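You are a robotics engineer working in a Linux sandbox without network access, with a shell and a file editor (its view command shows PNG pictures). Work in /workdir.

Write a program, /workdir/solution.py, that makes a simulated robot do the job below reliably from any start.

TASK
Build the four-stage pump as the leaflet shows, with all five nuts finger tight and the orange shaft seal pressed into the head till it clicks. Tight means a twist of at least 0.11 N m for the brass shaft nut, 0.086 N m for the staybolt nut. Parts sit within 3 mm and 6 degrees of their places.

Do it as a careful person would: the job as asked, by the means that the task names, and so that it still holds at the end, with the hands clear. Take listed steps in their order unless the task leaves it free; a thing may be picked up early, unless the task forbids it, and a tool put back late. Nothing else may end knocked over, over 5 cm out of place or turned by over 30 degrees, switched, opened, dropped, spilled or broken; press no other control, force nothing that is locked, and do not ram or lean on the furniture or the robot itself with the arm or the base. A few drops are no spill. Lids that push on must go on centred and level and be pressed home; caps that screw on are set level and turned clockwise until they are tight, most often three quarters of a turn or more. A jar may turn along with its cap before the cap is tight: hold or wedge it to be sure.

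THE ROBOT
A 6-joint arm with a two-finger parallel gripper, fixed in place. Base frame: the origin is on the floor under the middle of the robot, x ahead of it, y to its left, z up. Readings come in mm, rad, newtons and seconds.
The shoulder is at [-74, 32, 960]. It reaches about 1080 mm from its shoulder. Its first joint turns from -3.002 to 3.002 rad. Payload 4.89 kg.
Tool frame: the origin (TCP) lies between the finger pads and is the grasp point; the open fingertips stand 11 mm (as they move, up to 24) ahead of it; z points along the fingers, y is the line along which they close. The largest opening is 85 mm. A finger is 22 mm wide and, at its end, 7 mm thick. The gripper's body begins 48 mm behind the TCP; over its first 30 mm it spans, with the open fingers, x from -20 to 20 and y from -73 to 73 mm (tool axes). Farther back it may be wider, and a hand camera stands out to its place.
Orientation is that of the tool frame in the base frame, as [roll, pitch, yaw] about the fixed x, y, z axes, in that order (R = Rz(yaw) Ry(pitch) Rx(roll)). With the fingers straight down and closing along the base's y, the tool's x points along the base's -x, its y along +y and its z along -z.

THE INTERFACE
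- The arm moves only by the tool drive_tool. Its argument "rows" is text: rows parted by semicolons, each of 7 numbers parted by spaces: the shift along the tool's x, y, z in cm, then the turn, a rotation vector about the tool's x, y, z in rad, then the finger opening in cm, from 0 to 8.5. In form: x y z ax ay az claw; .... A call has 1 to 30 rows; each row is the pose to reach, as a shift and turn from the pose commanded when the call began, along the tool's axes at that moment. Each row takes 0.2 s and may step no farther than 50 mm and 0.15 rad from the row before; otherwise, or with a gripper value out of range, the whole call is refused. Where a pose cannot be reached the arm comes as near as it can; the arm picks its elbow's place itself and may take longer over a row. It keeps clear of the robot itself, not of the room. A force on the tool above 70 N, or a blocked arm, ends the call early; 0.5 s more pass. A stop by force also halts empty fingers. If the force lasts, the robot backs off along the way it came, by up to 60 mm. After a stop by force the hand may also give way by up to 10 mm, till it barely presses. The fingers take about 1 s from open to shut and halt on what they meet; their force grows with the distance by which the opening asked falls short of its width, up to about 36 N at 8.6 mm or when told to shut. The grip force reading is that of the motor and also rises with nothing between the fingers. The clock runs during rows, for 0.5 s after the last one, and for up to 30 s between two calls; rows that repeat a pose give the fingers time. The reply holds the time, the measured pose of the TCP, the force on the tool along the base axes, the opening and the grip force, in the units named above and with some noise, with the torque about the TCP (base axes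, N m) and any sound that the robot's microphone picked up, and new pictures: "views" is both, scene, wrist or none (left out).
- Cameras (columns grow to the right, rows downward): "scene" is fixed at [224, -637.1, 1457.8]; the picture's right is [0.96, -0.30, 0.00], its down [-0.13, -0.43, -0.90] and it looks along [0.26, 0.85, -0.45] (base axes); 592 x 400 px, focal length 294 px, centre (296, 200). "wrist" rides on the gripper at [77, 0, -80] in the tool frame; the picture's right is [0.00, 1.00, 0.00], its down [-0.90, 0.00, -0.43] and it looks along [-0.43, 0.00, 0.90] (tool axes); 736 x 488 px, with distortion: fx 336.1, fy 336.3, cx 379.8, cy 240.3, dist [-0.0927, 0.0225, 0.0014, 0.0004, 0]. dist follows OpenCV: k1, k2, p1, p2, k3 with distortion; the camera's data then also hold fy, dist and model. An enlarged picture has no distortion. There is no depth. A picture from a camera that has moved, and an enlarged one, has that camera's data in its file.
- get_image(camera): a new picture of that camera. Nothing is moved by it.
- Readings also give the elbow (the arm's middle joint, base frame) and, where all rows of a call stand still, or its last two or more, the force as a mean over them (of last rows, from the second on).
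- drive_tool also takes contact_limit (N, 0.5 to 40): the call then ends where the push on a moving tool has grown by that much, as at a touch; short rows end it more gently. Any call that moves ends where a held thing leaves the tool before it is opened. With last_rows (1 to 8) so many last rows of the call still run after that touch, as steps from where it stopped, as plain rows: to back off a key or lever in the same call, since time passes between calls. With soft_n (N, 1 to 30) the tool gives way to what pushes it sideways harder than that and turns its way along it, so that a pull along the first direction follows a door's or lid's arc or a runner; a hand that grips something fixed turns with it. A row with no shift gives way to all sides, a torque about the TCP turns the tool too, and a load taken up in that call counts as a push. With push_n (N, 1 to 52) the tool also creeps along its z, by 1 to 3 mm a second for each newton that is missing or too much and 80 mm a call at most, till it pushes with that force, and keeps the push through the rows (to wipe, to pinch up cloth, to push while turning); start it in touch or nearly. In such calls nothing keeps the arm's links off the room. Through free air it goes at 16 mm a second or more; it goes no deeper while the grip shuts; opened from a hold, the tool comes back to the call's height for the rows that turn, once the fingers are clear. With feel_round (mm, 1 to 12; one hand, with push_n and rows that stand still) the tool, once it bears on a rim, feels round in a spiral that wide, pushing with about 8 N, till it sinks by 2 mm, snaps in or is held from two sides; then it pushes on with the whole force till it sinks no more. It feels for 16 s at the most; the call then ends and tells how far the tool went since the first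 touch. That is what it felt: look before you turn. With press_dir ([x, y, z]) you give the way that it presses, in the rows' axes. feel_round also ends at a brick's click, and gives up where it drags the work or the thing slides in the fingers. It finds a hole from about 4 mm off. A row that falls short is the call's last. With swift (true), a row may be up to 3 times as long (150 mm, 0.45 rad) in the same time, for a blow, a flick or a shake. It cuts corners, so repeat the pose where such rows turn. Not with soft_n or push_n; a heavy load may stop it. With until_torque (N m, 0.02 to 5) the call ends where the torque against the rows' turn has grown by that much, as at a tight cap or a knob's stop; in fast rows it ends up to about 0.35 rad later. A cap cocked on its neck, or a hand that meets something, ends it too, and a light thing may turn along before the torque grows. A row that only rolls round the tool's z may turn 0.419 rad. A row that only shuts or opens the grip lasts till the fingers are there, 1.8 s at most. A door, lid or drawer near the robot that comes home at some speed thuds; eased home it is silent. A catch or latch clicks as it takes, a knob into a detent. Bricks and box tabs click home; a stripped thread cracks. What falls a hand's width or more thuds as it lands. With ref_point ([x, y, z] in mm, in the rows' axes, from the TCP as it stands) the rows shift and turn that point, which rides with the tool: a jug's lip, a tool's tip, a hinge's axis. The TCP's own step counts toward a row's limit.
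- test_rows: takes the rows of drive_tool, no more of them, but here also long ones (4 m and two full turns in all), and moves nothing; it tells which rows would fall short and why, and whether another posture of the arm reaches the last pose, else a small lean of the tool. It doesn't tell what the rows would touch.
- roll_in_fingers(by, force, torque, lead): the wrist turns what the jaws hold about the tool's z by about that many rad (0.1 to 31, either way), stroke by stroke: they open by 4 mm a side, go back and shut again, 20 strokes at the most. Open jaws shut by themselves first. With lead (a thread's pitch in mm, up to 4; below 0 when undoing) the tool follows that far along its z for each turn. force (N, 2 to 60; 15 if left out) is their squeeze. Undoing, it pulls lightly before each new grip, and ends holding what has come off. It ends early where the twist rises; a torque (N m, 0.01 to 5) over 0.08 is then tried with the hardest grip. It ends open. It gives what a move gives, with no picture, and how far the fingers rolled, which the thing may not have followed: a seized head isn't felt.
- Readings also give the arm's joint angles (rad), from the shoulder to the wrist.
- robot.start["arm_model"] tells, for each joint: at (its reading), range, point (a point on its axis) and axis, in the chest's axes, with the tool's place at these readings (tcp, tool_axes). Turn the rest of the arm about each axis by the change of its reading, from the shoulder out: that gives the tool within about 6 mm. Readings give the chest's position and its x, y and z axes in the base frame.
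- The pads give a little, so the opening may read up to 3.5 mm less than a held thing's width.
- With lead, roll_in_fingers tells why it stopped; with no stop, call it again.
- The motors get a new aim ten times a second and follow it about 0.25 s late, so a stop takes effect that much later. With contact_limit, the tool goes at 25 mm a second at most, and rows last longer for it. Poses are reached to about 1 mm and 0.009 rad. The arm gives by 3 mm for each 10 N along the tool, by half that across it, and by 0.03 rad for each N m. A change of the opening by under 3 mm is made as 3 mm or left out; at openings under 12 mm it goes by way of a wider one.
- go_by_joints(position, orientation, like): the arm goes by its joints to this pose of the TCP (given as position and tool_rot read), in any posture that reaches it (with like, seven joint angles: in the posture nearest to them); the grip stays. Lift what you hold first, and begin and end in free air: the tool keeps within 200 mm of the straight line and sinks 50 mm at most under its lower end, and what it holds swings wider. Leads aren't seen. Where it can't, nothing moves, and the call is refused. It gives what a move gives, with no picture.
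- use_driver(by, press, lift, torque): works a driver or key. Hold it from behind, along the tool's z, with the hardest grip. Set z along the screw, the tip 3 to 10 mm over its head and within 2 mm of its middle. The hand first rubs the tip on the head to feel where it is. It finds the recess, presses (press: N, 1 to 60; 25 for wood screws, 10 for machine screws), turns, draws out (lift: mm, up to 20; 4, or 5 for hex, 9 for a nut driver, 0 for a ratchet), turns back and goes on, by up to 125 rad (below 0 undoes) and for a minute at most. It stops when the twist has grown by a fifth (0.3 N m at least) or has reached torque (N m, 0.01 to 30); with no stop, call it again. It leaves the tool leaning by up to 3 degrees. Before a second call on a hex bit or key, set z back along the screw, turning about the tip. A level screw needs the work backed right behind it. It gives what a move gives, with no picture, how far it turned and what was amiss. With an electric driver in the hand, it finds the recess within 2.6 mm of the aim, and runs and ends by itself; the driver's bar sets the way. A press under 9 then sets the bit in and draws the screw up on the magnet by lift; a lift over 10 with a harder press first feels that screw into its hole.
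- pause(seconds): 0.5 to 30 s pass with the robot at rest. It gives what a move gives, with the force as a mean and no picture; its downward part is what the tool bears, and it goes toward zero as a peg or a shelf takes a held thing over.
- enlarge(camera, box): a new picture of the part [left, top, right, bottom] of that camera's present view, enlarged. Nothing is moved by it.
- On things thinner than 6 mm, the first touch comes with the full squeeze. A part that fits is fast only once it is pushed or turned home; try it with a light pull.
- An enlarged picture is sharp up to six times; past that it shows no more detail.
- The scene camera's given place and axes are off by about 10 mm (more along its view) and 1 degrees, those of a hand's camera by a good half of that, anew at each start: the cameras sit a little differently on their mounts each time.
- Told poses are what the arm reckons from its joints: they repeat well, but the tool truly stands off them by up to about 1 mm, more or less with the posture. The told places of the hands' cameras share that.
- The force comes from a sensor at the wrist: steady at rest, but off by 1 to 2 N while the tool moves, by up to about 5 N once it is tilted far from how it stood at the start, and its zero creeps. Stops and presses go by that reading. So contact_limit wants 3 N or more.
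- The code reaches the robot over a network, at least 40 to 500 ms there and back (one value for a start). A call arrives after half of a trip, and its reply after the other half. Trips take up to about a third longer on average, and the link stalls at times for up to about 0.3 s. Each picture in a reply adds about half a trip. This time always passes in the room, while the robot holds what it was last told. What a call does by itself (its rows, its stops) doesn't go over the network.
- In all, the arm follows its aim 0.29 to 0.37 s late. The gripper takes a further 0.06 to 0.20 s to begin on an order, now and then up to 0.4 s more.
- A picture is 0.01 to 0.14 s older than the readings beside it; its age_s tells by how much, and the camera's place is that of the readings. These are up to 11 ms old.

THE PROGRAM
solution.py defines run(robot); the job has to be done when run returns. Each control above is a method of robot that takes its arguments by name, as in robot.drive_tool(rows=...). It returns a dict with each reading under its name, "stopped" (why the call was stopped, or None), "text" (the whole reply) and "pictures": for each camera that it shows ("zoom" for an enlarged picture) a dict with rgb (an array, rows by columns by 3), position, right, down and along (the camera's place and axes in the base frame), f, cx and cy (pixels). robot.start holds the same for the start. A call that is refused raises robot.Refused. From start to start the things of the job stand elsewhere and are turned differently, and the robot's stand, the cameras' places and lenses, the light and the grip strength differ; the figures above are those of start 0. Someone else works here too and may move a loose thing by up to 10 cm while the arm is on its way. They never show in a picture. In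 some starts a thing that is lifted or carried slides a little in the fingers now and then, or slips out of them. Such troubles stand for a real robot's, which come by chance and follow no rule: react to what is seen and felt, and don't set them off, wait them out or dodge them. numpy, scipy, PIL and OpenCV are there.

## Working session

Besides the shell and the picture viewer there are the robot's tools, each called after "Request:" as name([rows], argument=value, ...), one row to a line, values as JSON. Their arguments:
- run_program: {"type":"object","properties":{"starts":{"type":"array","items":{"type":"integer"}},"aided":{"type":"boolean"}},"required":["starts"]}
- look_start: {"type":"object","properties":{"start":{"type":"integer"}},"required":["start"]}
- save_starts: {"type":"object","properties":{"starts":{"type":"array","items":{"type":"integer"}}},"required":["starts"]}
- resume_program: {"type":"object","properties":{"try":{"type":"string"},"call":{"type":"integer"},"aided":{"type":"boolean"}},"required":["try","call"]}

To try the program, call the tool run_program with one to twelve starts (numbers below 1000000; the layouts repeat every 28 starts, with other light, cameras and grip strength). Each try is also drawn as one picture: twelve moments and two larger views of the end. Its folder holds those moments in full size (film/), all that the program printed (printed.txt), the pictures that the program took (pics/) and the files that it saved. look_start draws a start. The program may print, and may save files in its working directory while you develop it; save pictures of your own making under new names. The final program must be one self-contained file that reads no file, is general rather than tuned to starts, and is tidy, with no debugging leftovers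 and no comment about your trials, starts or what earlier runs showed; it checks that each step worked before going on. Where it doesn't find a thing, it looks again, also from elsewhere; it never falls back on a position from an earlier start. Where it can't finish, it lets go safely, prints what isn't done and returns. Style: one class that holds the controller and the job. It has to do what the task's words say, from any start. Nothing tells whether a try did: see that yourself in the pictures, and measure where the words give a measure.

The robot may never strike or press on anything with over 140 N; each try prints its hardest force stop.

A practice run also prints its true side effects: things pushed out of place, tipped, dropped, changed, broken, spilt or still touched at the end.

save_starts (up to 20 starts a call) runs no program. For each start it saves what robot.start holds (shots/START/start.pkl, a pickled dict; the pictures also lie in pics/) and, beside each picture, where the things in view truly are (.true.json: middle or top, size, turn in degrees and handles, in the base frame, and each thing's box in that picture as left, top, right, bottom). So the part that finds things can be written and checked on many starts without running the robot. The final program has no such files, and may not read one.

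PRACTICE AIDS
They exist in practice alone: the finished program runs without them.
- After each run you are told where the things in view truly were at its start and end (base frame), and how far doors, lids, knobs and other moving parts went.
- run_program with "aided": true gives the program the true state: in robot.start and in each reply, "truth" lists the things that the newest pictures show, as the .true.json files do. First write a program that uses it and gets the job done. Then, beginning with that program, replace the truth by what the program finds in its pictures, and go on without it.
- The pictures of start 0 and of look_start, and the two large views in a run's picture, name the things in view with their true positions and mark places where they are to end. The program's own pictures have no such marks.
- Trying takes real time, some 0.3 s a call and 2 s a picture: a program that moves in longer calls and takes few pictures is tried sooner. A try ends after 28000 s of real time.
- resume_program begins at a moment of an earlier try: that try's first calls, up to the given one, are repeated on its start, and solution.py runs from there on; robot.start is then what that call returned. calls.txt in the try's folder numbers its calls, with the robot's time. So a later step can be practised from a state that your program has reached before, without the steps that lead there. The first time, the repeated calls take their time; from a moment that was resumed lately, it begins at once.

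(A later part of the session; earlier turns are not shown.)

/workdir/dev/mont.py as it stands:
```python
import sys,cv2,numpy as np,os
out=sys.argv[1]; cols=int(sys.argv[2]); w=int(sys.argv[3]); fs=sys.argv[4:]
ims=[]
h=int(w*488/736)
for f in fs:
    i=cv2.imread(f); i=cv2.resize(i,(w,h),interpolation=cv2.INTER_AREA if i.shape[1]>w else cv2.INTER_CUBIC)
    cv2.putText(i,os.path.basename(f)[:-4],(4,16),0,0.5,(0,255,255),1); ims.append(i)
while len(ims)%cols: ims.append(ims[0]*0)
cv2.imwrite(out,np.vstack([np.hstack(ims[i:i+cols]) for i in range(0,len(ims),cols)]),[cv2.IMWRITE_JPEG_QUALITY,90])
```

View /workdir/out/a.jpg

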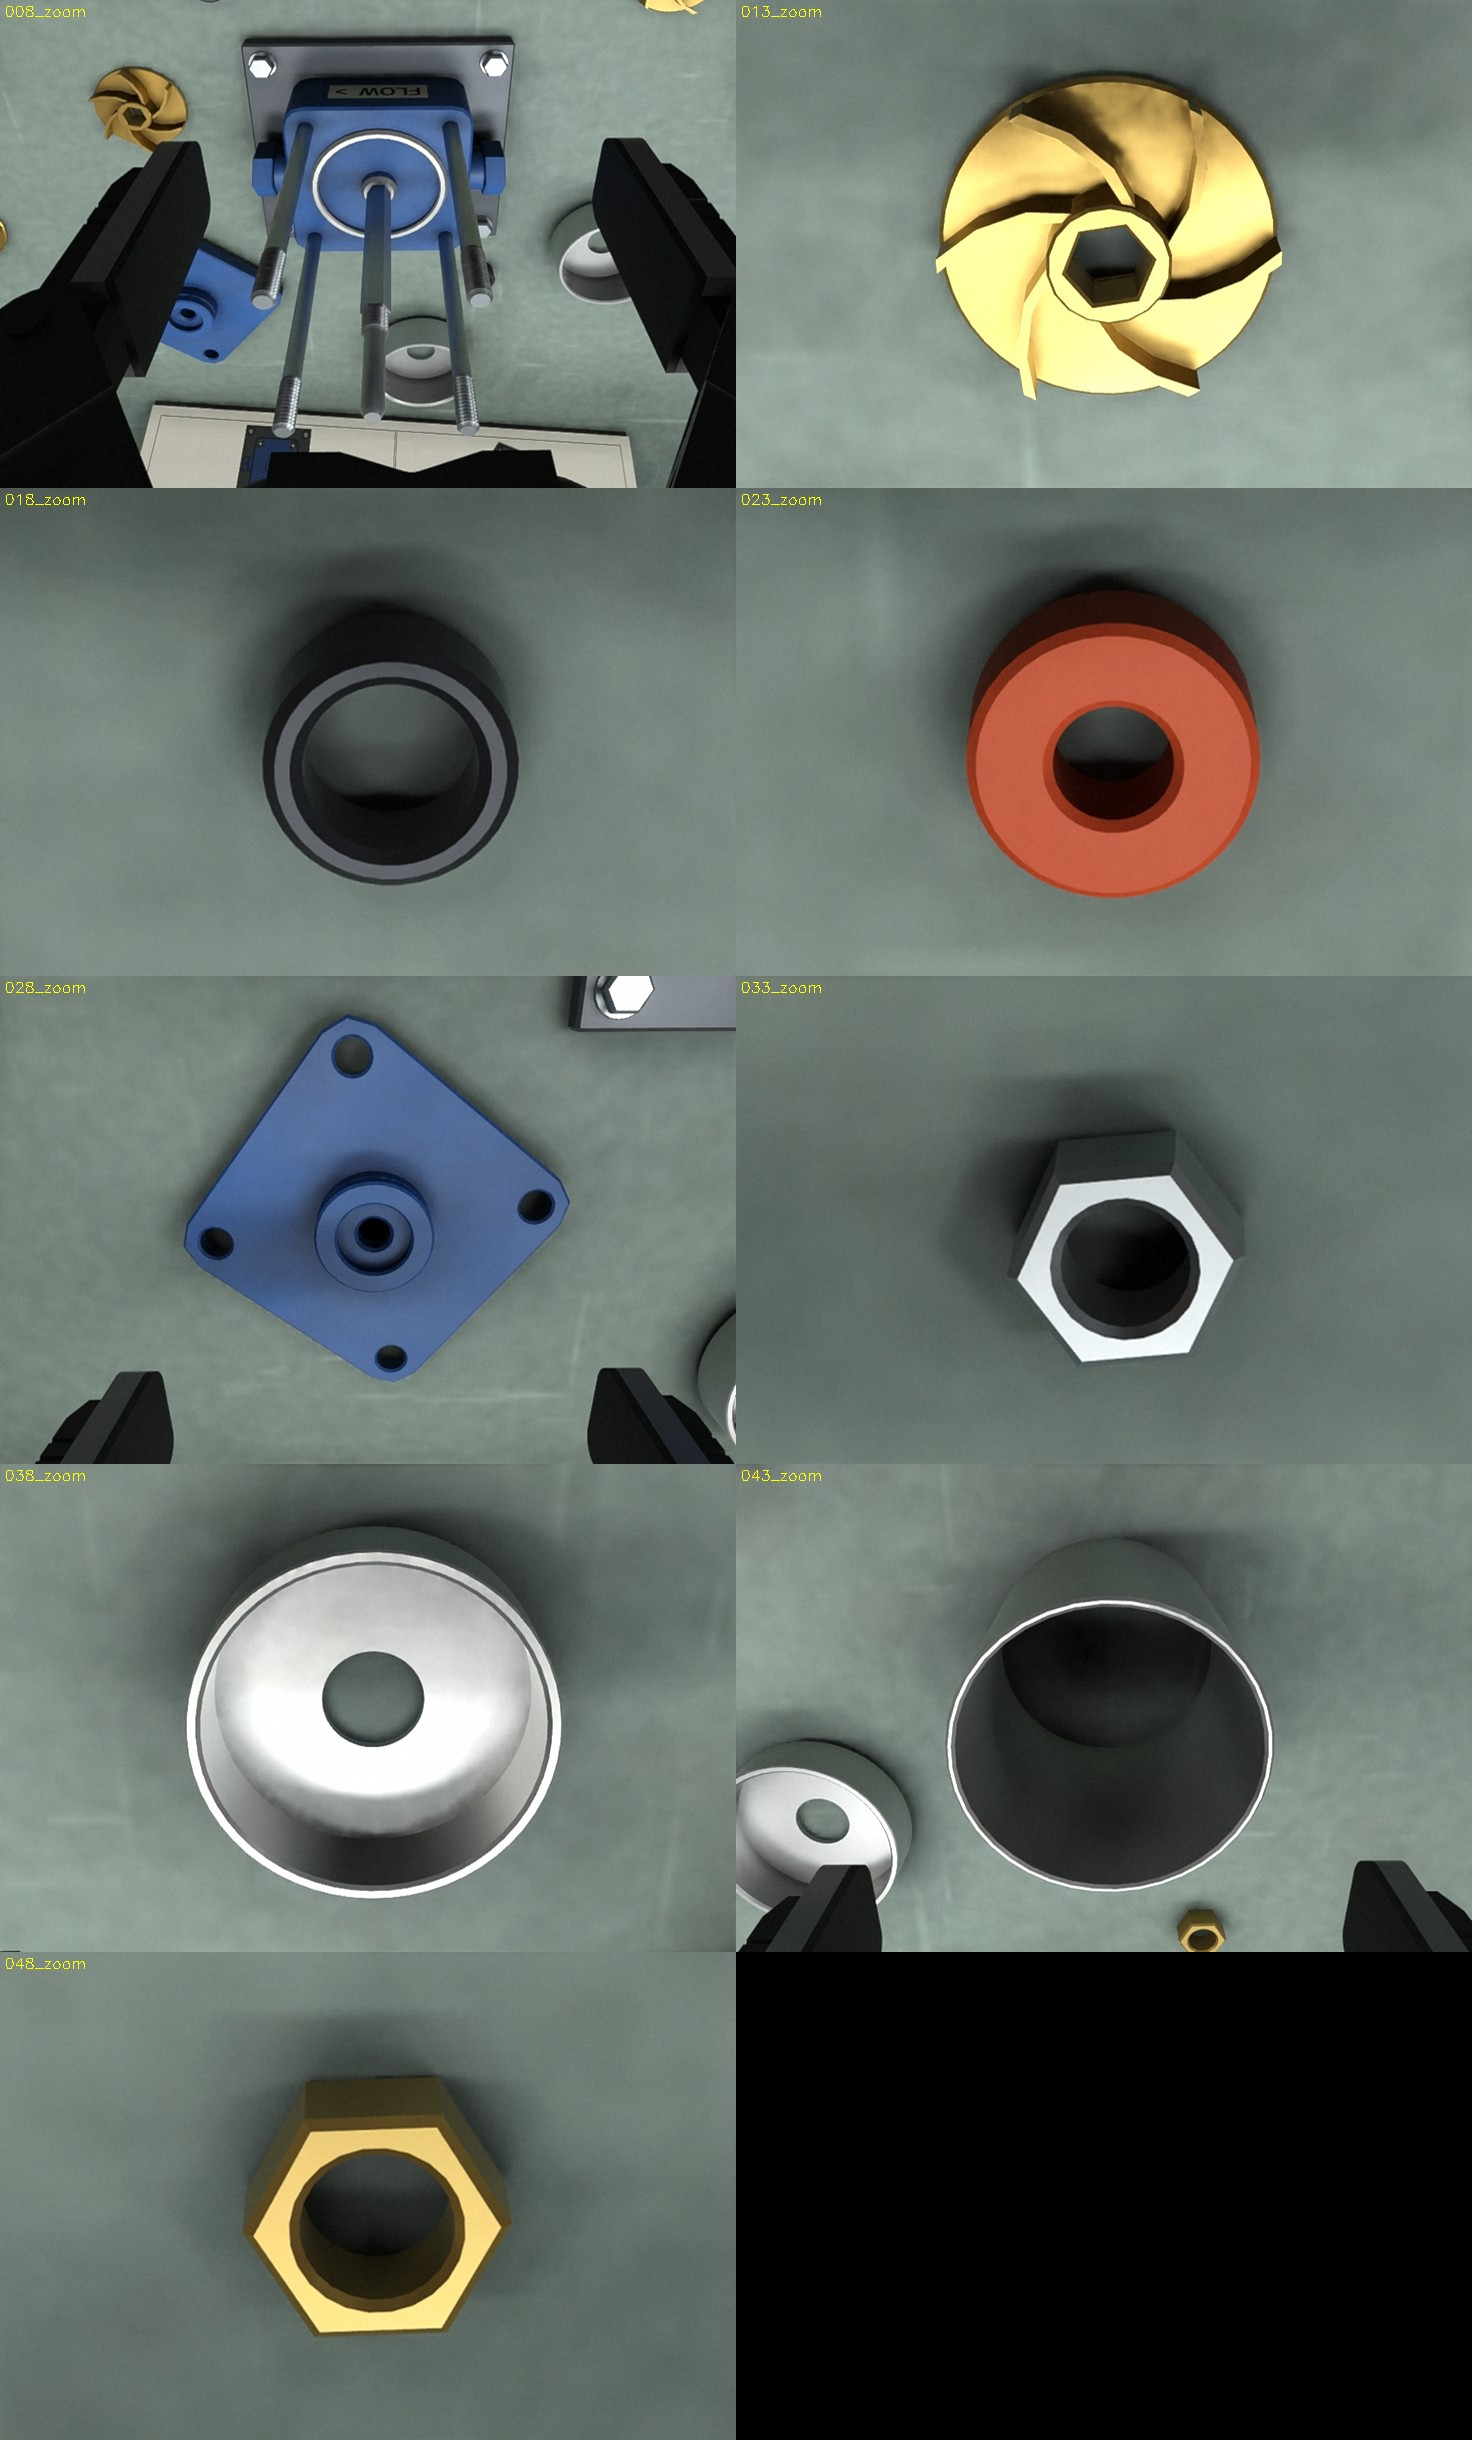

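```bash
cd /workdir; cat > dev/lay.py <<'E'
import json,sys,numpy as np,pickle
for s in range(28):
    seen={}
    for cam in ['scene','wrist']:
        for t in json.load(open(f'shots/{s}/pics/000_{cam}.true.json'))['things']:
            seen[(t['name'],tuple(t['centre']))]=t
    d=pickle.load(open(f'shots/{s}/start.pkl','rb'))
    P=np.array([k[1] for k in seen]); r=np.hypot(P[:,0]-60,P[:,1])
    names=[k[0] for k in seen]
    D=np.linalg.norm(P[:,None,:2]-P[None,:,:2],axis=2); R=np.array([max(t['size'][:2])/2*(1.3 if 'head' in t['name'] else 1) for t in seen.values()])
    G=D-R[:,None]-R[None]+np.eye(len(P))*999
    print(s,len(seen),'mean',P[:,:2].mean(0).round(),'r %.0f..%.0f'%(r.min(),r.max()),'gap %.0f'%G.min(),set(t['foot_top_z'][0] for t in seen.values()),set(t['tilt'] for t in seen.values()),'far:',[(names[i].split()[-1],int(r[i])) for i in np.argsort(-r) if r[i]>900],d['arm_model']['point'][0], d['position'])
E
python3 dev/lay.py
cat > solution.py <<'E'
import numpy as np, cv2, pickle, time
from scipy.spatial.transform import Rotation as Rot

def down(yaw):
    return Rot.from_euler('xyz',[np.pi,0,yaw]).as_matrix()

class Job:
    def __init__(s, robot):
        s.r=robot; s.take(robot.start); s.claw=8.5; s.cp=s.p.copy(); s.cR=s.R.copy(); s.log=[]
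    def take(s,d):
        s.d=d; s.p=np.array(d['position'],float); s.R=Rot.from_euler('xyz',d['tool_rot']).as_matrix(); return d
    def go(s,p,R,hold=1,**kw):
        dp=s.cR.T@(np.array(p,float)-s.cp); rv=Rot.from_matrix(s.cR.T@R).as_rotvec()
        n=int(max(1,np.ceil(np.linalg.norm(dp)/45),np.ceil(np.linalg.norm(rv)/0.14)))
        rows=['%.3f %.3f %.3f %.5f %.5f %.5f %.2f'%(*(dp*(i+1)/n/10),*(rv*(i+1)/n),s.claw) for i in range(n)]
        rows+=[rows[-1]]*hold
        d=s.take(s.r.drive_tool(rows=';'.join(rows[:30]),**kw)); s.cp=np.array(p,float); s.cR=R
        print(d['time'],'cmd',s.cp.round(1),'err',(s.p-s.cp).round(1),(1000*Rot.from_matrix(s.R@R.T).as_rotvec()).round(0),d['wrist_force'],d['gripper_width'],d['stopped']); return d
    def cam_to(s,cpos,target,up=(0,0,1)):
        al=np.array(target,float)-cpos; al/=np.linalg.norm(al)
        ri=np.cross(al,up); ri/=np.linalg.norm(ri); dn=np.cross(al,ri)
        Ct=np.array([[0,1,0],[-0.9024,0,-0.431],[-0.431,0,0.9024]]).T
        R=np.array([ri,dn,al]).T@Ct.T
        R=Rot.from_matrix(R).as_matrix()
        return np.array(cpos)-R@np.array([77,0,-80]),R
    def zoom(j,P,half):
        R=j.R; pos=j.p+R@[77,0,-80]; A=R@np.array([[0,1,0],[-0.9024,0,-0.431],[-0.431,0,0.9024]]).T
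        q=(np.array(P,float)-pos)@A; x=q[0]/q[2]; y=q[1]/q[2]
        u=379.8+336.1*x; v=240.3+336.1*y; h=half*336/q[2]
        d=j.r.enlarge(camera='wrist',box=[max(0,int(u-1.5*h)),max(0,int(v-h)),min(736,int(u+1.5*h)),min(488,int(v+h))])
        j.log.append(d)

def run(robot):
    j=Job(robot)
    B=np.array([413,-401,780.])
    for yaw in [0,0.8,1.57,-0.8,-1.57]:
        R=down(np.pi+yaw)
        j.go(B+[0,0,250]+R@[20,0,0],R,hold=3); j.zoom(B+[0,0,50],105)
    j.go(B+[0,0,250],down(np.pi))
    p,R=j.cam_to(B+[0,0,330],B,up=(-1,0,0)); j.go(p,R,hold=3); j.zoom(B+[0,0,50],90)
    p,R=j.cam_to(B+[0,150,300],B+[0,0,50],up=(-1,0,0)); j.go(p,R,hold=3); j.zoom(B+[0,0,50],110)
    p,R=j.cam_to(B+[0,300,170],B+[0,0,50],up=(0,0,1))
    print(robot.go_by_joints(position=list(p),orientation=list(Rot.from_matrix(R).as_euler('xyz')))['text']); j.cp=p; j.cR=R
    j.go(p,R,hold=3); j.zoom(B+[0,0,50],110); j.zoom(B+[0,0,110],40); j.zoom(B+[0,0,20],40)
    p,R=B+[0,250,250],down(np.pi)
    print(robot.go_by_joints(position=list(p),orientation=list(Rot.from_matrix(R).as_euler('xyz')))['text']); j.cp=p; j.cR=R
    pickle.dump(j.log,open('log.pkl','wb'))
    P=np.array([430,-190,900.])
    j.go(P,R)
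    for k in range(3): j.go(P,R,hold=2)
    for dx in [0.3,0.6,0.9,1.2,1.5,1.2,0.9,0.6,0.3,0,3,0,10,0]: j.go(P+[dx,0,0],R)
    for dx in [0.3,0.6,0.9,1.2,0.9,0.6,0.3,0]: j.go(P+[0,dx,0],R)
    P=np.array([380,-730,900.])
    j.go([430,-190,1020],R); j.go([380,-730,1020],R); j.go(P,R)
    P=np.array([290,-760,800.])
    for w in [8.5,5.8,2.1]:
        j.claw=w; j.go(P,R,hold=6)
        d=j.go(P+[0,0,-60],R,contact_limit=4); print(d['text'])
        d=j.take(robot.pause(seconds=0.5)); print(d['text'])
        j.cp=j.p.copy(); j.cR=j.R.copy()
        j.go(P,R)
    print(robot.get_image(camera='wrist')['text'])
E
```

```text
0 16 mean [438. 687.] r 588..1007 gap 38 {740.0} {0} far: [('jacket', 1006), ('nut', 984), ('chamber', 936), ('impeller', 926), ('sleeve', 907)] [60.0, 0.0, 0.0] [51.5, 536.1, 1168.1]
1 16 mean [434. 605.] r 524..958 gap 41 {740.0} {0} far: [('chamber', 957), ('impeller', 922), ('jacket', 906)] [60.0, 0.0, 0.0] [69.1, 556.1, 1118.3]
2 16 mean [421. 593.] r 560..948 gap 29 {740.0} {0} far: [('jacket', 948), ('head', 930), ('chamber', 906)] [60.0, 0.0, 0.0] [387.9, 295.8, 1179.2]
3 16 mean [490. 491.] r 523..947 gap 30 {740.0} {0} far: [('impeller', 947)] [60.0, 0.0, 0.0] [429.8, 200.8, 1180.7]
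4 16 mean [491. 492.] r 522..891 gap 35 {740.0} {0} far: [] [60.0, 0.0, 0.0] [441.2, 202.9, 1146.2]
5 16 mean [610. 536.] r 569..970 gap 29 {740.0} {0} far: [('impeller', 969), ('chamber', 937), ('impeller', 908), ('head', 906)] [60.0, 0.0, 0.0] [84.4, 558.2, 1103.7]
6 16 mean [450. 593.] r 529..1000 gap 34 {740.0} {0} far: [('chamber', 1000), ('jacket', 911), ('nut', 906)] [60.0, 0.0, 0.0] [475.8, 431.7, 1102.7]
7 16 mean [ 439. -334.] r 250..921 gap 25 {740.0} {0} far: [('nut', 921)] [60.0, 0.0, 0.0] [541.6, -145.7, 1110.5]
8 16 mean [443. 572.] r 494..1023 gap 36 {740.0} {0} far: [('jacket', 1023), ('chamber', 908)] [60.0, 0.0, 0.0] [560.2, 19.5, 1147.5]
9 16 mean [407. 574.] r 448..945 gap 14 {740.0} {0} far: [('jacket', 944), ('sleeve', 902)] [60.0, 0.0, 0.0] [333.2, 279.5, 1181.4]
10 16 mean [519. 564.] r 519..1003 gap 29 {740.0} {0} far: [('chamber', 1003), ('nut', 963), ('seal', 941)] [60.0, 0.0, 0.0] [43.4, 558.3, 1160.4]
11 16 mean [388. 642.] r 528..986 gap 28 {740.0} {0} far: [('jacket', 986)] [60.0, 0.0, 0.0] [58.0, 557.5, 1155.2]
12 16 mean [797. -34.] r 532..997 gap 29 {740.0} {0} far: [('seal', 997), ('head', 920), ('impeller', 910), ('sleeve', 902), ('jacket', 901)] [60.0, 0.0, 0.0] [438.4, -225.4, 1150.3]
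13 16 mean [439. 514.] r 483..945 gap 33 {740.0} {0} far: [('jacket', 945), ('chamber', 900)] [60.0, 0.0, 0.0] [191.1, 544.8, 1160.0]
14 16 mean [375. 627.] r 525..983 gap 47 {740.0} {0} far: [('jacket', 982)] [60.0, 0.0, 0.0] [95.6, 466.3, 1091.6]
15 16 mean [444. 610.] r 575..970 gap 31 {740.0} {0} far: [('impeller', 969), ('chamber', 962), ('jacket', 953)] [60.0, 0.0, 0.0] [395.4, 177.6, 1098.1]
16 16 mean [525. 558.] r 474..978 gap 21 {740.0} {0} far: [('chamber', 978)] [60.0, 0.0, 0.0] [506.6, 52.6, 1144.8]
17 16 mean [480. 539.] r 517..977 gap 36 {740.0} {0} far: [('jacket', 976)] [60.0, 0.0, 0.0] [526.1, 194.7, 1091.3]
18 16 mean [528. 494.] r 523..1022 gap 30 {740.0} {0} far: [('jacket', 1021)] [60.0, 0.0, 0.0] [513.4, 160.5, 1196.8]
19 16 mean [ 614. -458.] r 583..967 gap 43 {740.0} {0} far: [('chamber', 967), ('jacket', 941), ('chamber', 914)] [60.0, 0.0, 0.0] [561.5, -140.2, 1181.9]
20 15 mean [630. 470.] r 595..948 gap 29 {740.0} {0} far: [('seal', 948), ('nut', 922), ('jacket', 918), ('chamber', 912), ('nut', 909)] [60.0, 0.0, 0.0] [550.0, -109.1, 1115.2]
21 16 mean [ 541. -106.] r 292..845 gap 27 {740.0} {0} far: [] [60.0, 0.0, 0.0] [476.4, -359.6, 1173.4]
22 16 mean [430. 568.] r 510..951 gap 10 {740.0} {0} far: [('jacket', 950)] [60.0, 0.0, 0.0] [62.8, 539.6, 1113.0]
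23 16 mean [576. -80.] r 306..807 gap 30 {740.0} {0} far: [] [60.0, 0.0, 0.0] [441.4, -419.8, 1135.3]
24 16 mean [ 458. -366.] r 380..827 gap 27 {740.0} {0} far: [] [60.0, 0.0, 0.0] [151.0, -522.4, 1135.9]
25 16 mean [524. 531.] r 519..949 gap 33 {740.0} {0} far: [('sleeve', 948), ('impeller', 914)] [60.0, 0.0, 0.0] [133.4, 470.2, 1129.8]
26 16 mean [491. 569.] r 518..1000 gap 31 {740.0} {0} far: [('jacket', 999), ('chamber', 950), ('nut', 938)] [60.0, 0.0, 0.0] [543.0, 137.6, 1142.8]
27 16 mean [434. 575.] r 498..940 gap 21 {740.0} {0} far: [('chamber', 939), ('seal', 914)] [60.0, 0.0, 0.0] [432.2, 194.5, 1197.7]
```

Request:
run_program(starts=[7])

```text
start 7: the program ran to its end; ended at 121 s after 63 calls; force stops 0; side effects: none; picture: runs/007_start7/film.png
truly, at the start (base frame, mm): stage chamber middle [618.0, -370.0, 753.0], turned 173.0 degrees; stage impeller middle [279.0, -326.0, 746.0], turned 159.0 degrees; spacer sleeve middle [303.0, -494.0, 745.0], turned 157.0 degrees; stage chamber middle [548.0, -112.0, 753.0], turned -109.0 degrees; stage impeller middle [387.0, -551.0, 746.0], turned -43.0 degrees; spacer sleeve middle [279.0, -120.0, 745.0], turned 2.0 degrees; stage chamber middle [502.0, -241.0, 753.0], turned 13.0 degrees; stage impeller middle [296.0, -231.0, 746.0], turned 151.0 degrees; spacer sleeve middle [533.0, -328.0, 745.0], turned -99.0 degrees; stage chamber middle [370.0, -118.0, 753.0], turned -72.0 degrees; stage impeller middle [487.0, -696.0, 746.0], turned -16.0 degrees; outer jacket middle [475.0, 10.0, 786.0], turned 173.0 degrees; pump head middle [553.0, -543.0, 752.0], turned 52.0 degrees; brass shaft nut middle [610.0, 54.0, 745.0], turned -88.0 degrees; orange shaft seal middle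 [256.0, -486.0, 745.0], turned -177.0 degrees; staybolt nut middle [524.0, -796.0, 745.0], turned 35.0 degrees
truly, at the end (base frame, mm): stage chamber middle [618.0, -370.0, 753.0], turned 173.0 degrees; stage impeller middle [279.0, -326.0, 746.0], turned 159.0 degrees; spacer sleeve middle [303.0, -494.0, 745.0], turned 157.0 degrees; stage chamber middle [548.0, -112.0, 753.0], turned -109.0 degrees; stage impeller middle [387.0, -551.0, 746.0], turned -43.0 degrees; stage chamber middle [502.0, -241.0, 753.0], turned 13.0 degrees; stage impeller middle [296.0, -231.0, 746.0], turned 151.0 degrees; spacer sleeve middle [533.0, -328.0, 745.0], turned -99.0 degrees; stage chamber middle [370.0, -118.0, 753.0], turned -72.0 degrees; stage impeller middle [487.0, -696.0, 746.0], turned -16.0 degrees; outer jacket middle [475.0, 10.0, 786.0], turned 173.0 degrees; pump head middle [553.0, -543.0, 752.0], turned 52.0 degrees; brass shaft nut middle [610.0, 54.0, 745.0], turned -88.0 degrees; orange shaft seal middle [256.0, -486.0, 745.0], turned -177.0 degrees; staybolt nut middle [524.0, -796.0, 745.0], turned 35.0 degrees; staybolt nut middle [338.0, -794.0, 745.0], turned 16.0 degrees
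s far along as the tool got
time: 108.8
position: [290.0, -759.8, 759.8]
tool_rot: [-3.142, 0.0, 3.142]
wrist_force: [-0.8, -0.5, 0.9]
torque: [-0.01, -0.13, 0.02]
gripper_width: 58.5
gripper_force: 0.5
joint angles: [-1.447, 0.956, 0.0, 1.159, 2.115, 1.571, -1.447]
elbow: [109.9, -343.9, 1204.9]
joints allow a turn about the tool's z of: [4.363, -1.571]
chest position: [0.2, -0.1, 959.9]
chest axes: [[1.0, 0.0, 0.0], [0.0, 1.0, 0.0], [0.0, 0.0, 1.0]]
stopped in row 2: the force on the tool changed by as much as was asked; the commanded pose now lies on the row's line, as far along as the tool got
time: 110.2
position: [290.1, -759.7, 759.8]
tool_rot: [-3.142, -0.002, 3.142]
wrist_force: [-0.7, -0.6, 0.6]
mean force: [-0.61, -0.32, 0.66]
torque: [0.04, -0.11, 0.01]
gripper_width: 58.5
gripper_force: 0.7
joint angles: [-1.445, 0.956, 0.0, 1.159, 2.115, 1.571, -1.447]
elbow: [109.9, -343.9, 1204.9]
chest position: [0.2, -0.1, 959.9]
chest axes: [[1.0, 0.0, 0.0], [0.0, 1.0, 0.0], [0.0, 0.0, 1.0]]
111.6 cmd [ 290. -760.  800.] err [-0.8  0.1 -0.4] [2. 2. 0.] [-0.5, -0.3, -0.4] 58.5 None
114.6 cmd [ 290. -760.  800.] err [-0.7  0.1 -0.5] [2. 2. 2.] [-0.6, -0.7, -0.3] 21.3 None
117.3 cmd [ 290. -760.  740.] err [-0.5  0.1 24.5] [2. 2. 2.] [-0.3, -0.7, 0.5] 21.3 stopped in row 2: the force on the tool changed by as much as was asked; the commanded pose now lies on the row's line, as far along as the tool got
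time: 117.3
position: [289.5, -759.9, 764.5]
tool_rot: [3.14, -0.002, -3.14]
wrist_force: [-0.3, -0.7, 0.5]
torque: [0.13, -0.03, 0.0]
gripper_width: 21.3
gripper_force: 0.0
joint angles: [-1.447, 0.951, 0.0, 1.157, 2.107, 1.571, -1.449]
elbow: [110.0, -341.9, 1207.0]
joints allow a turn about the tool's z of: [4.363, -1.571]
chest position: [0.2, -0.1, 959.9]
chest axes: [[1.0, 0.0, 0.0], [0.0, 1.0, 0.0], [0.0, 0.0, 1.0]]
stopped in row 2: the force on the tool changed by as much as was asked; the commanded pose now lies on the row's line, as far along as the tool got
time: 118.7
position: [289.5, -759.9, 764.6]
tool_rot: [3.14, -0.002, -3.14]
wrist_force: [-0.1, -0.7, 0.4]
mean force: [-0.16, -0.69, 0.41]
torque: [0.12, -0.01, -0.01]
gripper_width: 21.3
gripper_force: 0.1
joint angles: [-1.447, 0.951, 0.0, 1.157, 2.107, 1.571, -1.449]
elbow: [110.0, -341.9, 1207.0]
chest position: [0.2, -0.1, 959.9]
chest axes: [[1.0, 0.0, 0.0], [0.0, 1.0, 0.0], [0.0, 0.0, 1.0]]
120.1 cmd [ 290. -760.  800.] err [-0.7  0.  -0.1] [2. 2. 2.] [-0.6, 0.4, -0.4] 21.3 None
taken
```

```bash
cd /workdir; grep -E "cmd|sound|mean" runs/007_start7/printed.txt | cut -c1-130; ls runs/007_start7; python3 dev/mont.py out/a.jpg 2 736 $(ls runs/007_start7/pics/*zoom.png)
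```

```text
2.9 cmd [ 393. -401. 1030.] err [-0.3 -0.3 -0.5] [-2. -2. -2.] [0.0, 0.2, 0.4] 85.3 None
6.3 cmd [ 399.1 -415.3 1030. ] err [ 0.1  0.4 -0.2] [ 3.  0. -4.] [-0.4, -0.4, 0.4] 85.3 None
9.7 cmd [ 413. -421. 1030.] err [-0.1  0.2 -0.6] [ 4. -4. -4.] [0.0, -0.1, 0.2] 85.3 None
15.3 cmd [ 399.1 -386.7 1030. ] err [-0.2  0.2 -0.3] [-1. -3. -1.] [0.5, 0.1, 0.0] 85.3 None
18.7 cmd [ 413. -381. 1030.] err [-0.4  0.4 -0.6] [2. 1. 0.] [-0.5, -0.1, -0.1] 85.3 None
22.9 cmd [ 413. -401. 1030.] err [-0.7  0.3 -0.2] [ 6. -3. -2.] [-0.4, 0.0, 0.5] 85.3 None
25.4 cmd [ 448.  -401.  1004.6] err [-0.1  0.3  0.2] [-1. -1.  2.] [0.9, 0.9, -0.4] 85.3 None
28.4 cmd [ 448.  -305.2  989.6] err [-0.5 -0.1  0.5] [ 4. -5.  3.] [0.7, 0.5, -1.4] 85.3 None
37.8 cmd [ 413.  -185.8  878.4] err [0. 0. 0.] [-2. -1.  2.] [-1.7, -2.1, -4.2] 85.3 None
50.0 cmd [ 430. -190.  900.] err [-0.1  0.2 -0.1] [ 4.  3. -1.] [-0.4, 0.2, -0.4] 85.3 None
51.6 cmd [ 430. -190.  900.] err [0.  0.3 0. ] [ 4.  2. -1.] [0.1, -0.1, -0.4] 85.3 None
53.2 cmd [ 430. -190.  900.] err [0.  0.3 0. ] [ 4.  2. -1.] [0.0, 0.3, -0.2] 85.3 None
54.8 cmd [ 430. -190.  900.] err [0.  0.3 0. ] [ 4.  2. -1.] [-0.4, -0.1, -0.2] 85.3 None
56.2 cmd [ 430.3 -190.   900. ] err [-0.3  0.3  0. ] [ 4.  2. -1.] [-0.3, -0.3, -0.2] 85.3 None
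57.7 cmd [ 430.6 -190.   900. ] err [ 0.1  0.2 -0.2] [4. 2. 2.] [-0.6, 0.2, -0.3] 85.3 None
59.1 cmd [ 430.9 -190.   900. ] err [-0.2  0.3 -0.2] [ 4.  2. -1.] [-0.6, 0.4, -0.1] 85.3 None
60.5 cmd [ 431.2 -190.   900. ] err [-0.5  0.2 -0.2] [4. 2. 2.] [-0.4, 0.0, -0.2] 85.3 None
61.9 cmd [ 431.5 -190.   900. ] err [ 0.2  0.2 -0.2] [4. 2. 2.] [-0.5, 0.5, -0.1] 85.3 None
63.4 cmd [ 431.2 -190.   900. ] err [ 0.4  0.2 -0.2] [ 4.  2. -1.] [-0.5, 0.6, -0.4] 85.3 None
64.8 cmd [ 430.9 -190.   900. ] err [-0.2  0.1 -0.4] [ 4.  2. -1.] [-0.4, -0.3, 0.1] 85.3 None
66.2 cmd [ 430.6 -190.   900. ] err [ 0.1  0.1 -0.4] [ 4.  2. -1.] [-0.5, 0.3, -0.1] 85.3 None
67.6 cmd [ 430.3 -190.   900. ] err [ 0.5  0.1 -0.4] [ 4.  2. -1.] [-0.5, -0.1, -0.1] 85.3 None
69.0 cmd [ 430. -190.  900.] err [-0.2  0.1 -0.2] [ 4.  2. -1.] [-0.9, 0.1, -0.4] 85.3 None
70.4 cmd [ 433. -190.  900.] err [-0.1  0.5 -0.1] [4. 2. 2.] [0.0, -0.5, 0.2] 85.3 None
71.8 cmd [ 430. -190.  900.] err [-0.4  0.3 -0.1] [ 4.  2. -1.] [-0.1, -0.9, 0.3] 85.3 None
73.2 cmd [ 440. -190.  900.] err [-0.6  0.4 -0.2] [4. 3. 2.] [-0.5, -0.1, 0.0] 85.3 None
74.6 cmd [ 430. -190.  900.] err [-0.1 -0.2 -0.3] [ 4.  2. -1.] [0.2, 0.1, 0.6] 85.3 None
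76.1 cmd [ 430.  -189.7  900. ] err [-0.1 -0.5 -0.3] [ 4.  2. -1.] [-0.3, 0.2, 0.3] 85.3 None
77.5 cmd [ 430.  -189.4  900. ] err [-0.2  0.4 -0.2] [4. 2. 2.] [0.1, -0.3, 0.2] 85.3 None
78.9 cmd [ 430.  -189.1  900. ] err [-0.1  0.  -0.2] [ 4.  2. -1.] [-0.1, -0.3, 0.3] 85.3 None
80.3 cmd [ 430.  -188.8  900. ] err [-0.2 -0.2 -0.2] [ 4.  2. -1.] [0.2, 0.1, 0.2] 85.3 None
81.8 cmd [ 430.  -189.1  900. ] err [-0.2  0.  -0.2] [ 4.  2. -1.] [0.0, -0.1, 0.3] 85.3 None
83.2 cmd [ 430.  -189.4  900. ] err [-0.1  0.3 -0.2] [ 4.  2. -1.] [-0.3, -0.3, 0.1] 85.3 None
84.7 cmd [ 430.  -189.7  900. ] err [-0.1  0.6 -0.2] [ 4.  2. -1.] [-0.1, -0.4, 0.2] 85.3 None
86.1 cmd [ 430. -190.  900.] err [ 0.  -0.3 -0.1] [ 4.  2. -1.] [-0.5, -0.4, -0.1] 85.3 None
87.9 cmd [ 430. -190. 1020.] err [-0.2  0.3  0.3] [0. 0. 2.] [0.1, -0.3, -0.3] 85.3 None
91.7 cmd [ 380. -730. 1020.] err [ 0.2  0.2 -0.5] [2. 0. 0.] [-0.1, -0.1, 0.5] 85.3 None
93.7 cmd [ 380. -730.  900.] err [ 0.   0.1 -0.2] [2. 2. 2.] [-0.1, -0.7, 0.8] 85.3 None
96.7 cmd [ 290. -760.  800.] err [ 0.  -0.2 -0.1] [2. 2. 2.] [-0.7, 0.0, 0.2] 85.3 None
100.0 cmd [ 290. -760.  740.] err [ 0.3 -0.4 11.3] [0. 2. 2.] [-0.6, 1.1, 1.8] 85.3 stopped in row 2: the force on the tool change
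mean force: [-0.73, 0.62, 1.18]
103.0 cmd [ 290. -760.  800.] err [ 0.   0.5 -0.6] [0. 2. 2.] [0.1, -0.5, -0.4] 85.3 None
105.8 cmd [ 290. -760.  800.] err [ 0.   0.5 -0.6] [2. 2. 0.] [0.0, -0.1, -0.6] 58.5 None
108.8 cmd [ 290. -760.  740.] err [ 0.   0.2 19.8] [0. 0. 0.] [-0.8, -0.5, 0.9] 58.5 stopped in row 2: the force on the tool chang
mean force: [-0.61, -0.32, 0.66]
111.6 cmd [ 290. -760.  800.] err [-0.8  0.1 -0.4] [2. 2. 0.] [-0.5, -0.3, -0.4] 58.5 None
114.6 cmd [ 290. -760.  800.] err [-0.7  0.1 -0.5] [2. 2. 2.] [-0.6, -0.7, -0.3] 21.3 None
117.3 cmd [ 290. -760.  740.] err [-0.5  0.1 24.5] [2. 2. 2.] [-0.3, -0.7, 0.5] 21.3 stopped in row 2: the force on the tool chang
mean force: [-0.16, -0.69, 0.41]
120.1 cmd [ 290. -760.  800.] err [-0.7  0.  -0.1] [2. 2. 2.] [-0.6, 0.4, -0.4] 21.3 None
calls.txt
film
film.png
log.pkl
pics
printed.txt
solution.py
```

View /workdir/out/a.jpg

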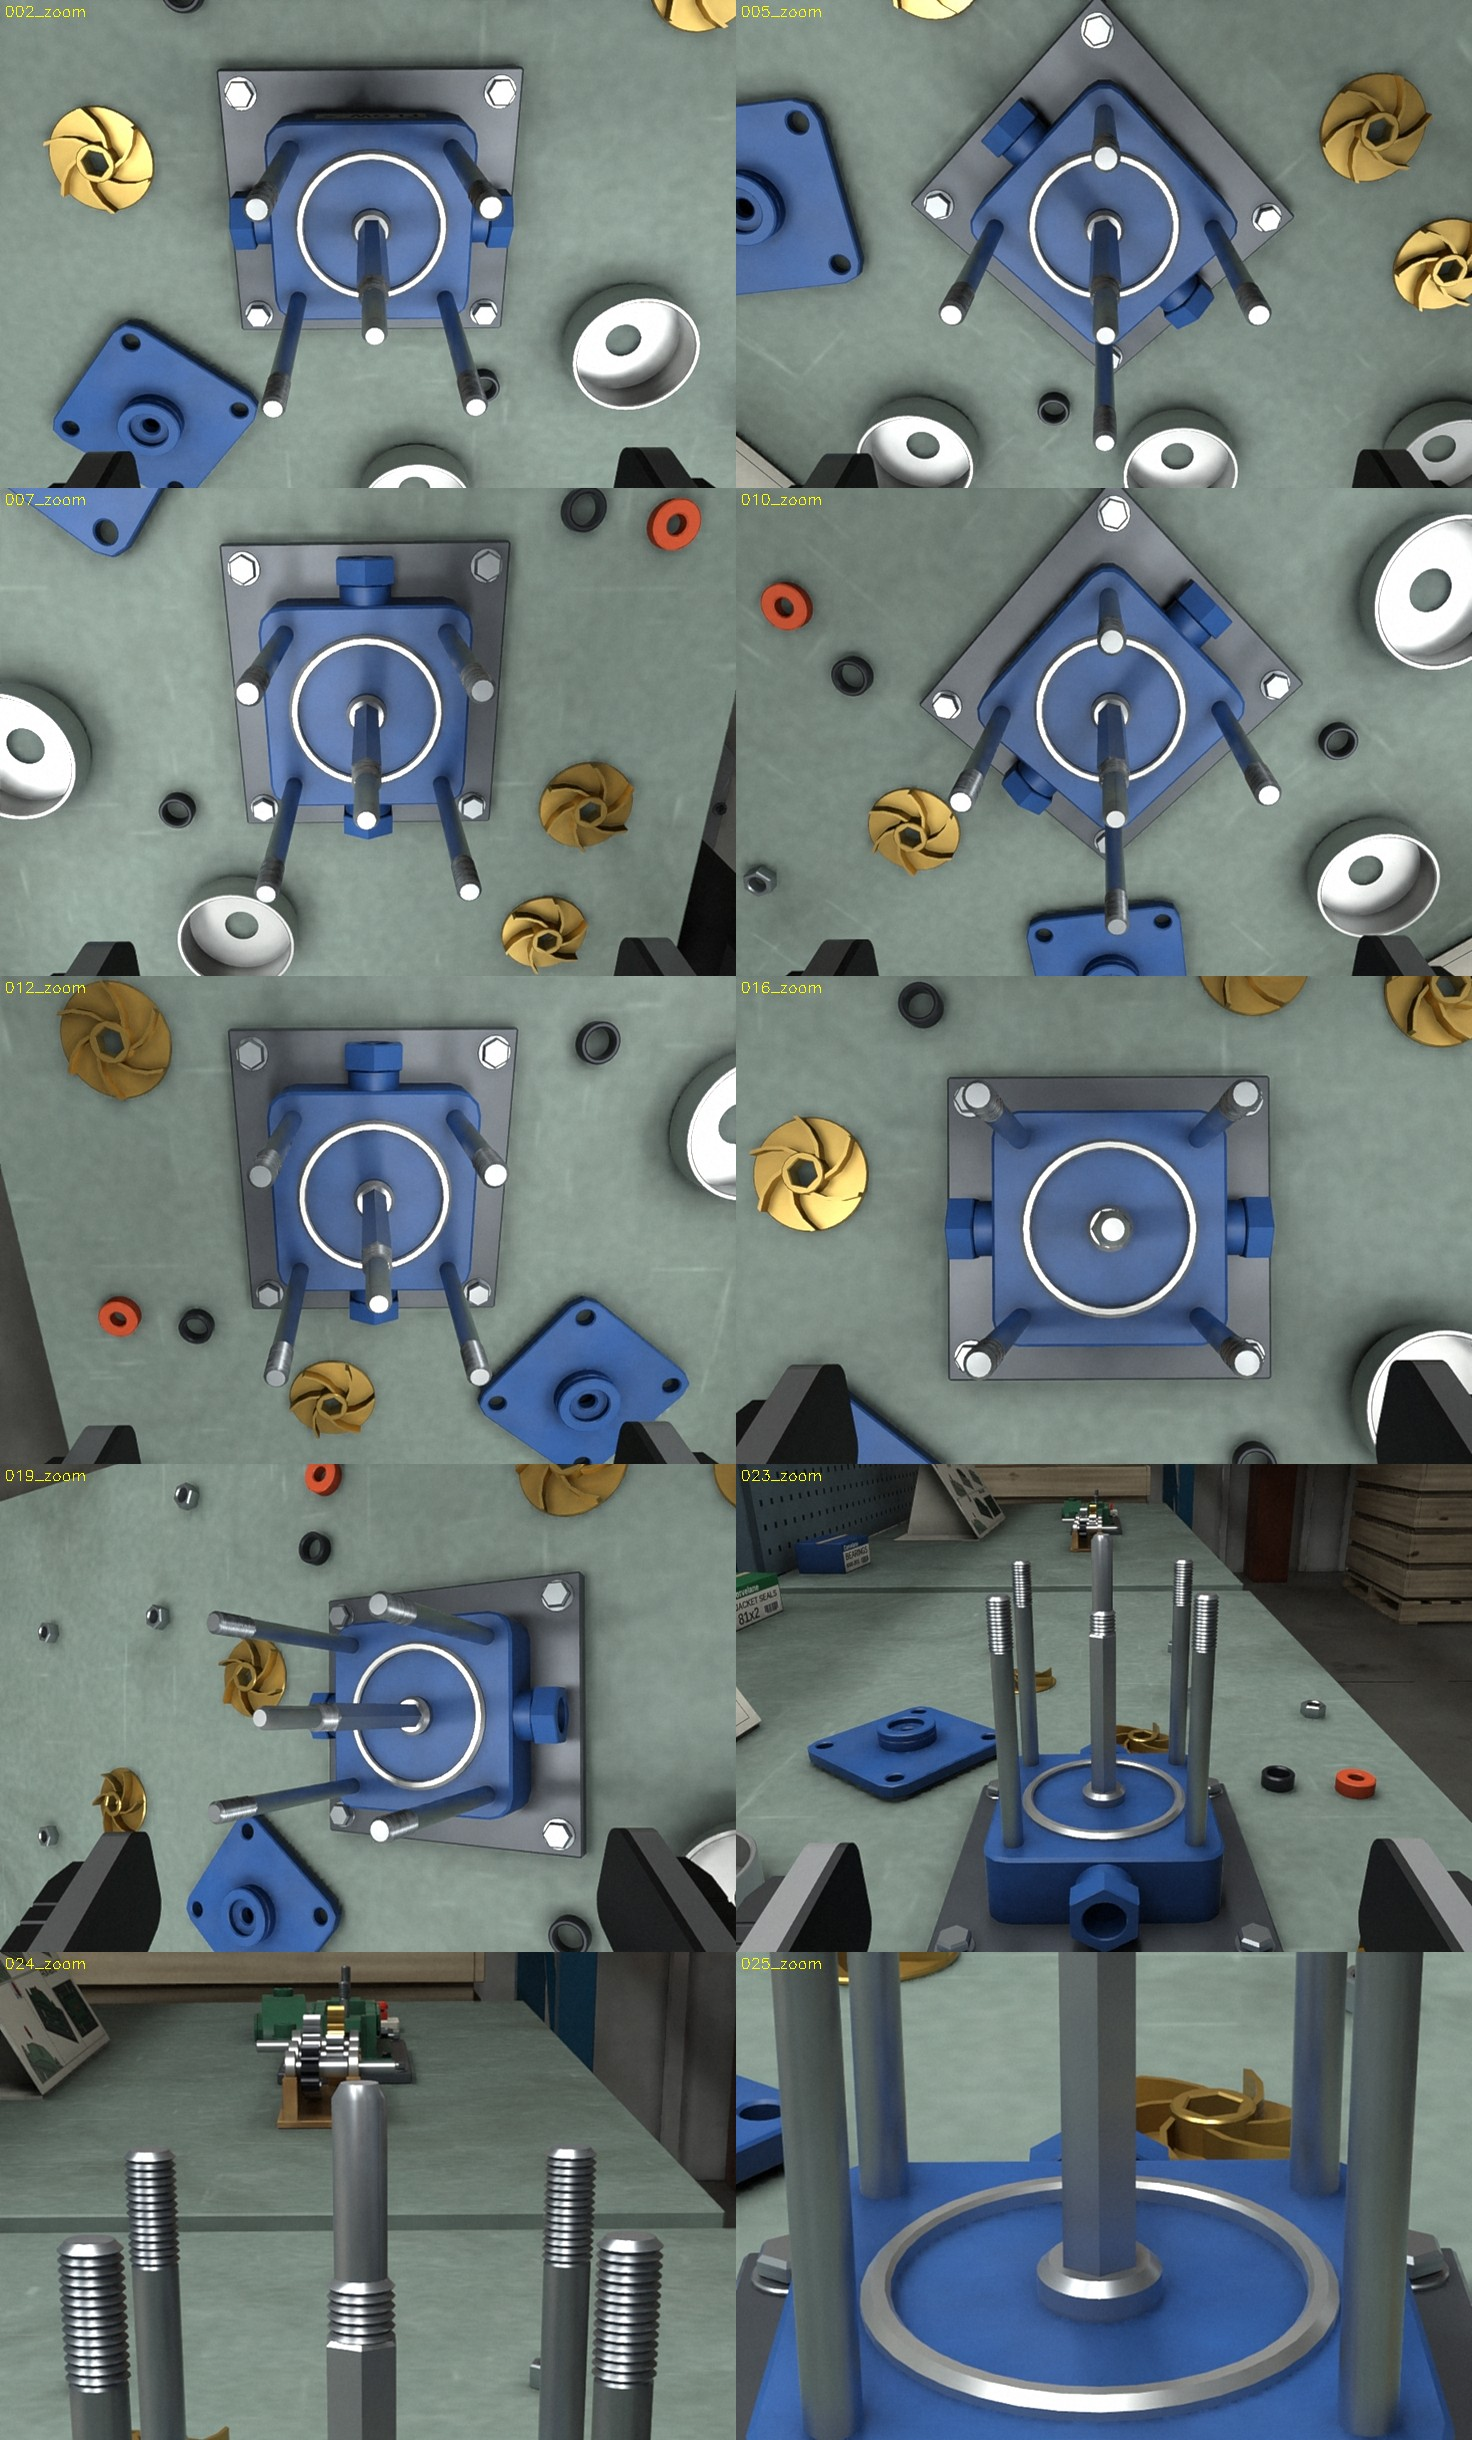

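```bash
cd /workdir; cat > dev/ba.py <<'E'
import pickle, numpy as np, cv2
from scipy.optimize import least_squares
from scipy.spatial.transform import Rotation as Rot
from scipy.ndimage import map_coordinates
L=pickle.load(open('runs/007_start7/log.pkl','rb'))
C=[d['pictures']['zoom'] for d in L]
print({k:v for k,v in C[0].items() if k!='rgb'}, L[0].keys())
def proj(c,he,P):
    A=np.array([c['right'],c['down'],c['along']]).T
    pos=c['position']+A@he[:3]; A=A@Rot.from_rotvec(he[3:6]).as_matrix()
    q=(P-pos)@A
    f=c['f']*(1+he[6])
    return np.stack([c['cx']+f*q[...,0]/q[...,2],c['cy']+f*q[...,1]/q[...,2]],-1)
def ray(c,he,uv):
    A=np.array([c['right'],c['down'],c['along']]).T
    pos=c['position']+A@he[:3]; A=A@Rot.from_rotvec(he[3:6]).as_matrix()
    f=c['f']*(1+he[6])
    return pos,A@[(uv[0]-c['cx'])/f,(uv[1]-c['cy'])/f,1]
# tips: order (-x,-y),(-x,+y),(+x,-y),(+x,+y),shaft
obs={0:[(257,209),(491,207),(273,408),(476,406),(375,336)],
 1:[(1106,157),(1258,313),(950,313),(1104,442),(1106,335)],
 2:[(483,690),(469,891),(247,692),(266,893),(366,820)],
 3:[(961,802),(1111,641),(1117,926),(1269,795),(1115,819)],
 4:[(276,1377),(260,1176),(480,1376),(495,1174),(378,1303)],
 5:[(977,1095),(1244,1095),(978,1362),(1247,1362),(1112,1229)],
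 6:[(215,1621),(379,1604),(216,1812),(380,1832),(260,1718)],
 7:[(1185,1561),(1208,1598),(1022,1562),(998,1599),(1101,1536)]}
obs={k:np.array(v,float)%[736,488] for k,v in obs.items()}
def pts(x):
    cx,cy,yaw,a,zs,zt=x[7:13]
    R=Rot.from_rotvec([0,0,yaw]).as_matrix()
    return np.array([[-a,-a,zs],[-a,a,zs],[a,-a,zs],[a,a,zs],[0,0,zt]])@R.T+[cx,cy,0]
x0=np.r_[np.zeros(7),413,-401,0,41,900,915]
from scipy.optimize import linear_sum_assignment
for k in obs:
    p=proj(C[k],x0,pts(x0)); D=np.linalg.norm(p[:,None]-obs[k][None],axis=2); obs[k]=obs[k][linear_sum_assignment(D**2)[1]]
def res(x): return np.r_[np.concatenate([(proj(C[k],x,pts(x))-obs[k]).ravel() for k in obs]),x[6]*1e5]
r=least_squares(res,x0); x=r.x; print(x.round(4),np.std(r.fun))
# refine disc centres
for k in range(7):
    g=cv2.cvtColor(C[k]['rgb'],cv2.COLOR_RGB2GRAY).astype(float)
    for i in range(5):
        u,v=obs[k][i]; th=np.linspace(0,2*np.pi,48,endpoint=False); rr=np.arange(4,16,0.25)
        I=map_coordinates(g,[v+np.sin(th)[:,None]*rr,u+np.cos(th)[:,None]*rr],order=1)
        j=np.argmin(np.gradient(I,axis=1),1); e=np.stack([u+np.cos(th)*rr[j],v+np.sin(th)*rr[j]],1)
        el=cv2.fitEllipse(e.astype(np.float32)); 
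        if np.linalg.norm(el[0]-obs[k][i])<1.5: obs[k][i]=el[0]
r=least_squares(res,x); x=r.x; print(x.round(4),np.std(r.fun)); print(r.fun[:-1].reshape(-1,10).round(1))
pickle.dump(x,open('out/he7.pkl','wb'))
def axis_z(k,uv,xy):
    p,d=ray(C[k],x,uv); t=((np.array(xy)-p[:2])@d[:2])/(d[:2]@d[:2]); q=p+t*d; return q[2].round(1),np.linalg.norm(q[:2]-xy).round(2)
c0=x[7:9]
for name,k,uv in [('tip',8,(360,131)),('tipL',8,(342,131)),('pinL',8,(332,160)),('pinR',8,(386,160)),('thrtopL',8,(333,328)),('thrL',8,(328,338)),('thrR',8,(395,338)),('hexL',8,(327,394)),('hexR',8,(396,394)),
   ('hexbotL',9,(326,312)),('hexbotR',9,(400,312)),('colL',9,(301,323)),('colR',9,(426,323)),('colbL',9,(302,343)),('ringL',9,(125,345)),('ringLi',9,(155,338))]:
    print(name,axis_z(k,uv,c0))
E
python3 dev/ba.py
```

```text
{'position': array([ 315.6, -401.2, 1109.4]), 'right': array([ 0.0013,  1.    , -0.0013]), 'down': array([ 9.013e-01, -5.000e-04,  4.333e-01]), 'along': array([ 0.4333, -0.0017, -0.9013]), 'f': 653.0, 'cx': 367.8, 'cy': 322.9, 'age_s': 0.025} dict_keys(['stopped', 'text', '1.94 times; it has an f, cx and cy of its own', 'pictures'])
[-9.260000e-02  9.259000e-01 -4.527500e+00  5.500000e-03 -4.700000e-03
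  2.300000e-03  0.000000e+00  4.156276e+02 -4.006424e+02  2.700000e-03
  4.049130e+01  8.929691e+02  9.108632e+02] 0.6974191114757651
[-3.318000e-01  1.029800e+00 -3.266400e+00  5.800000e-03 -3.600000e-03
  2.200000e-03  0.000000e+00  4.156101e+02 -4.006221e+02  3.000000e-03
  4.026890e+01  8.926980e+02  9.105285e+02] 0.6511866137863568
[[ 0.1 -0.  -0.1  0.1  0.3 -0.5  0.1  0.3 -1.1 -0.8]
 [-0.4 -0.4  0.1  0.1  0.3 -0.7  0.1 -0.3 -0.7  0.3]
 [-0.5  0.1  0.1  0.6 -0.4 -0.2 -0.1 -0.2 -0.9  0.6]
 [-0.6 -1.9 -0.4 -0.2  0.  -0.4 -0.   0.  -0.2 -0.9]
 [ 0.4  0.8  0.1  0.9  0.3  0.8  0.1  0.7 -0.1  1.5]
 [ 0.6  0.5  1.5 -1.2  0.4  0.1 -0.1  0.9 -0.1  0.7]
 [-0.9  0.2  0.7  0.5  1.1  0.3  0.8 -1.5  0.3 -0.1]
 [-0.5  0.6 -0.9 -1.2 -0.8  0.7 -0.3 -0.9  1.3  0.1]]
tip (np.float64(911.1), np.float64(0.03))
tipL (np.float64(911.1), np.float64(3.02))
pinL (np.float64(906.4), np.float64(4.74))
pinR (np.float64(906.3), np.float64(4.26))
thrtopL (np.float64(877.9), np.float64(4.95))
thrL (np.float64(876.1), np.float64(5.84))
thrR (np.float64(876.0), np.float64(5.75))
hexL (np.float64(866.1), np.float64(6.15))
hexR (np.float64(866.0), np.float64(5.91))
hexbotL (np.float64(788.8), np.float64(6.5))
hexbotR (np.float64(788.7), np.float64(5.89))
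colL (np.float64(786.9), np.float64(10.72))
colR (np.float64(786.7), np.float64(10.26))
colbL (np.float64(783.1), np.float64(10.62))
ringL (np.float64(785.7), np.float64(40.1))
ringLi (np.float64(786.3), np.float64(35.11))
```

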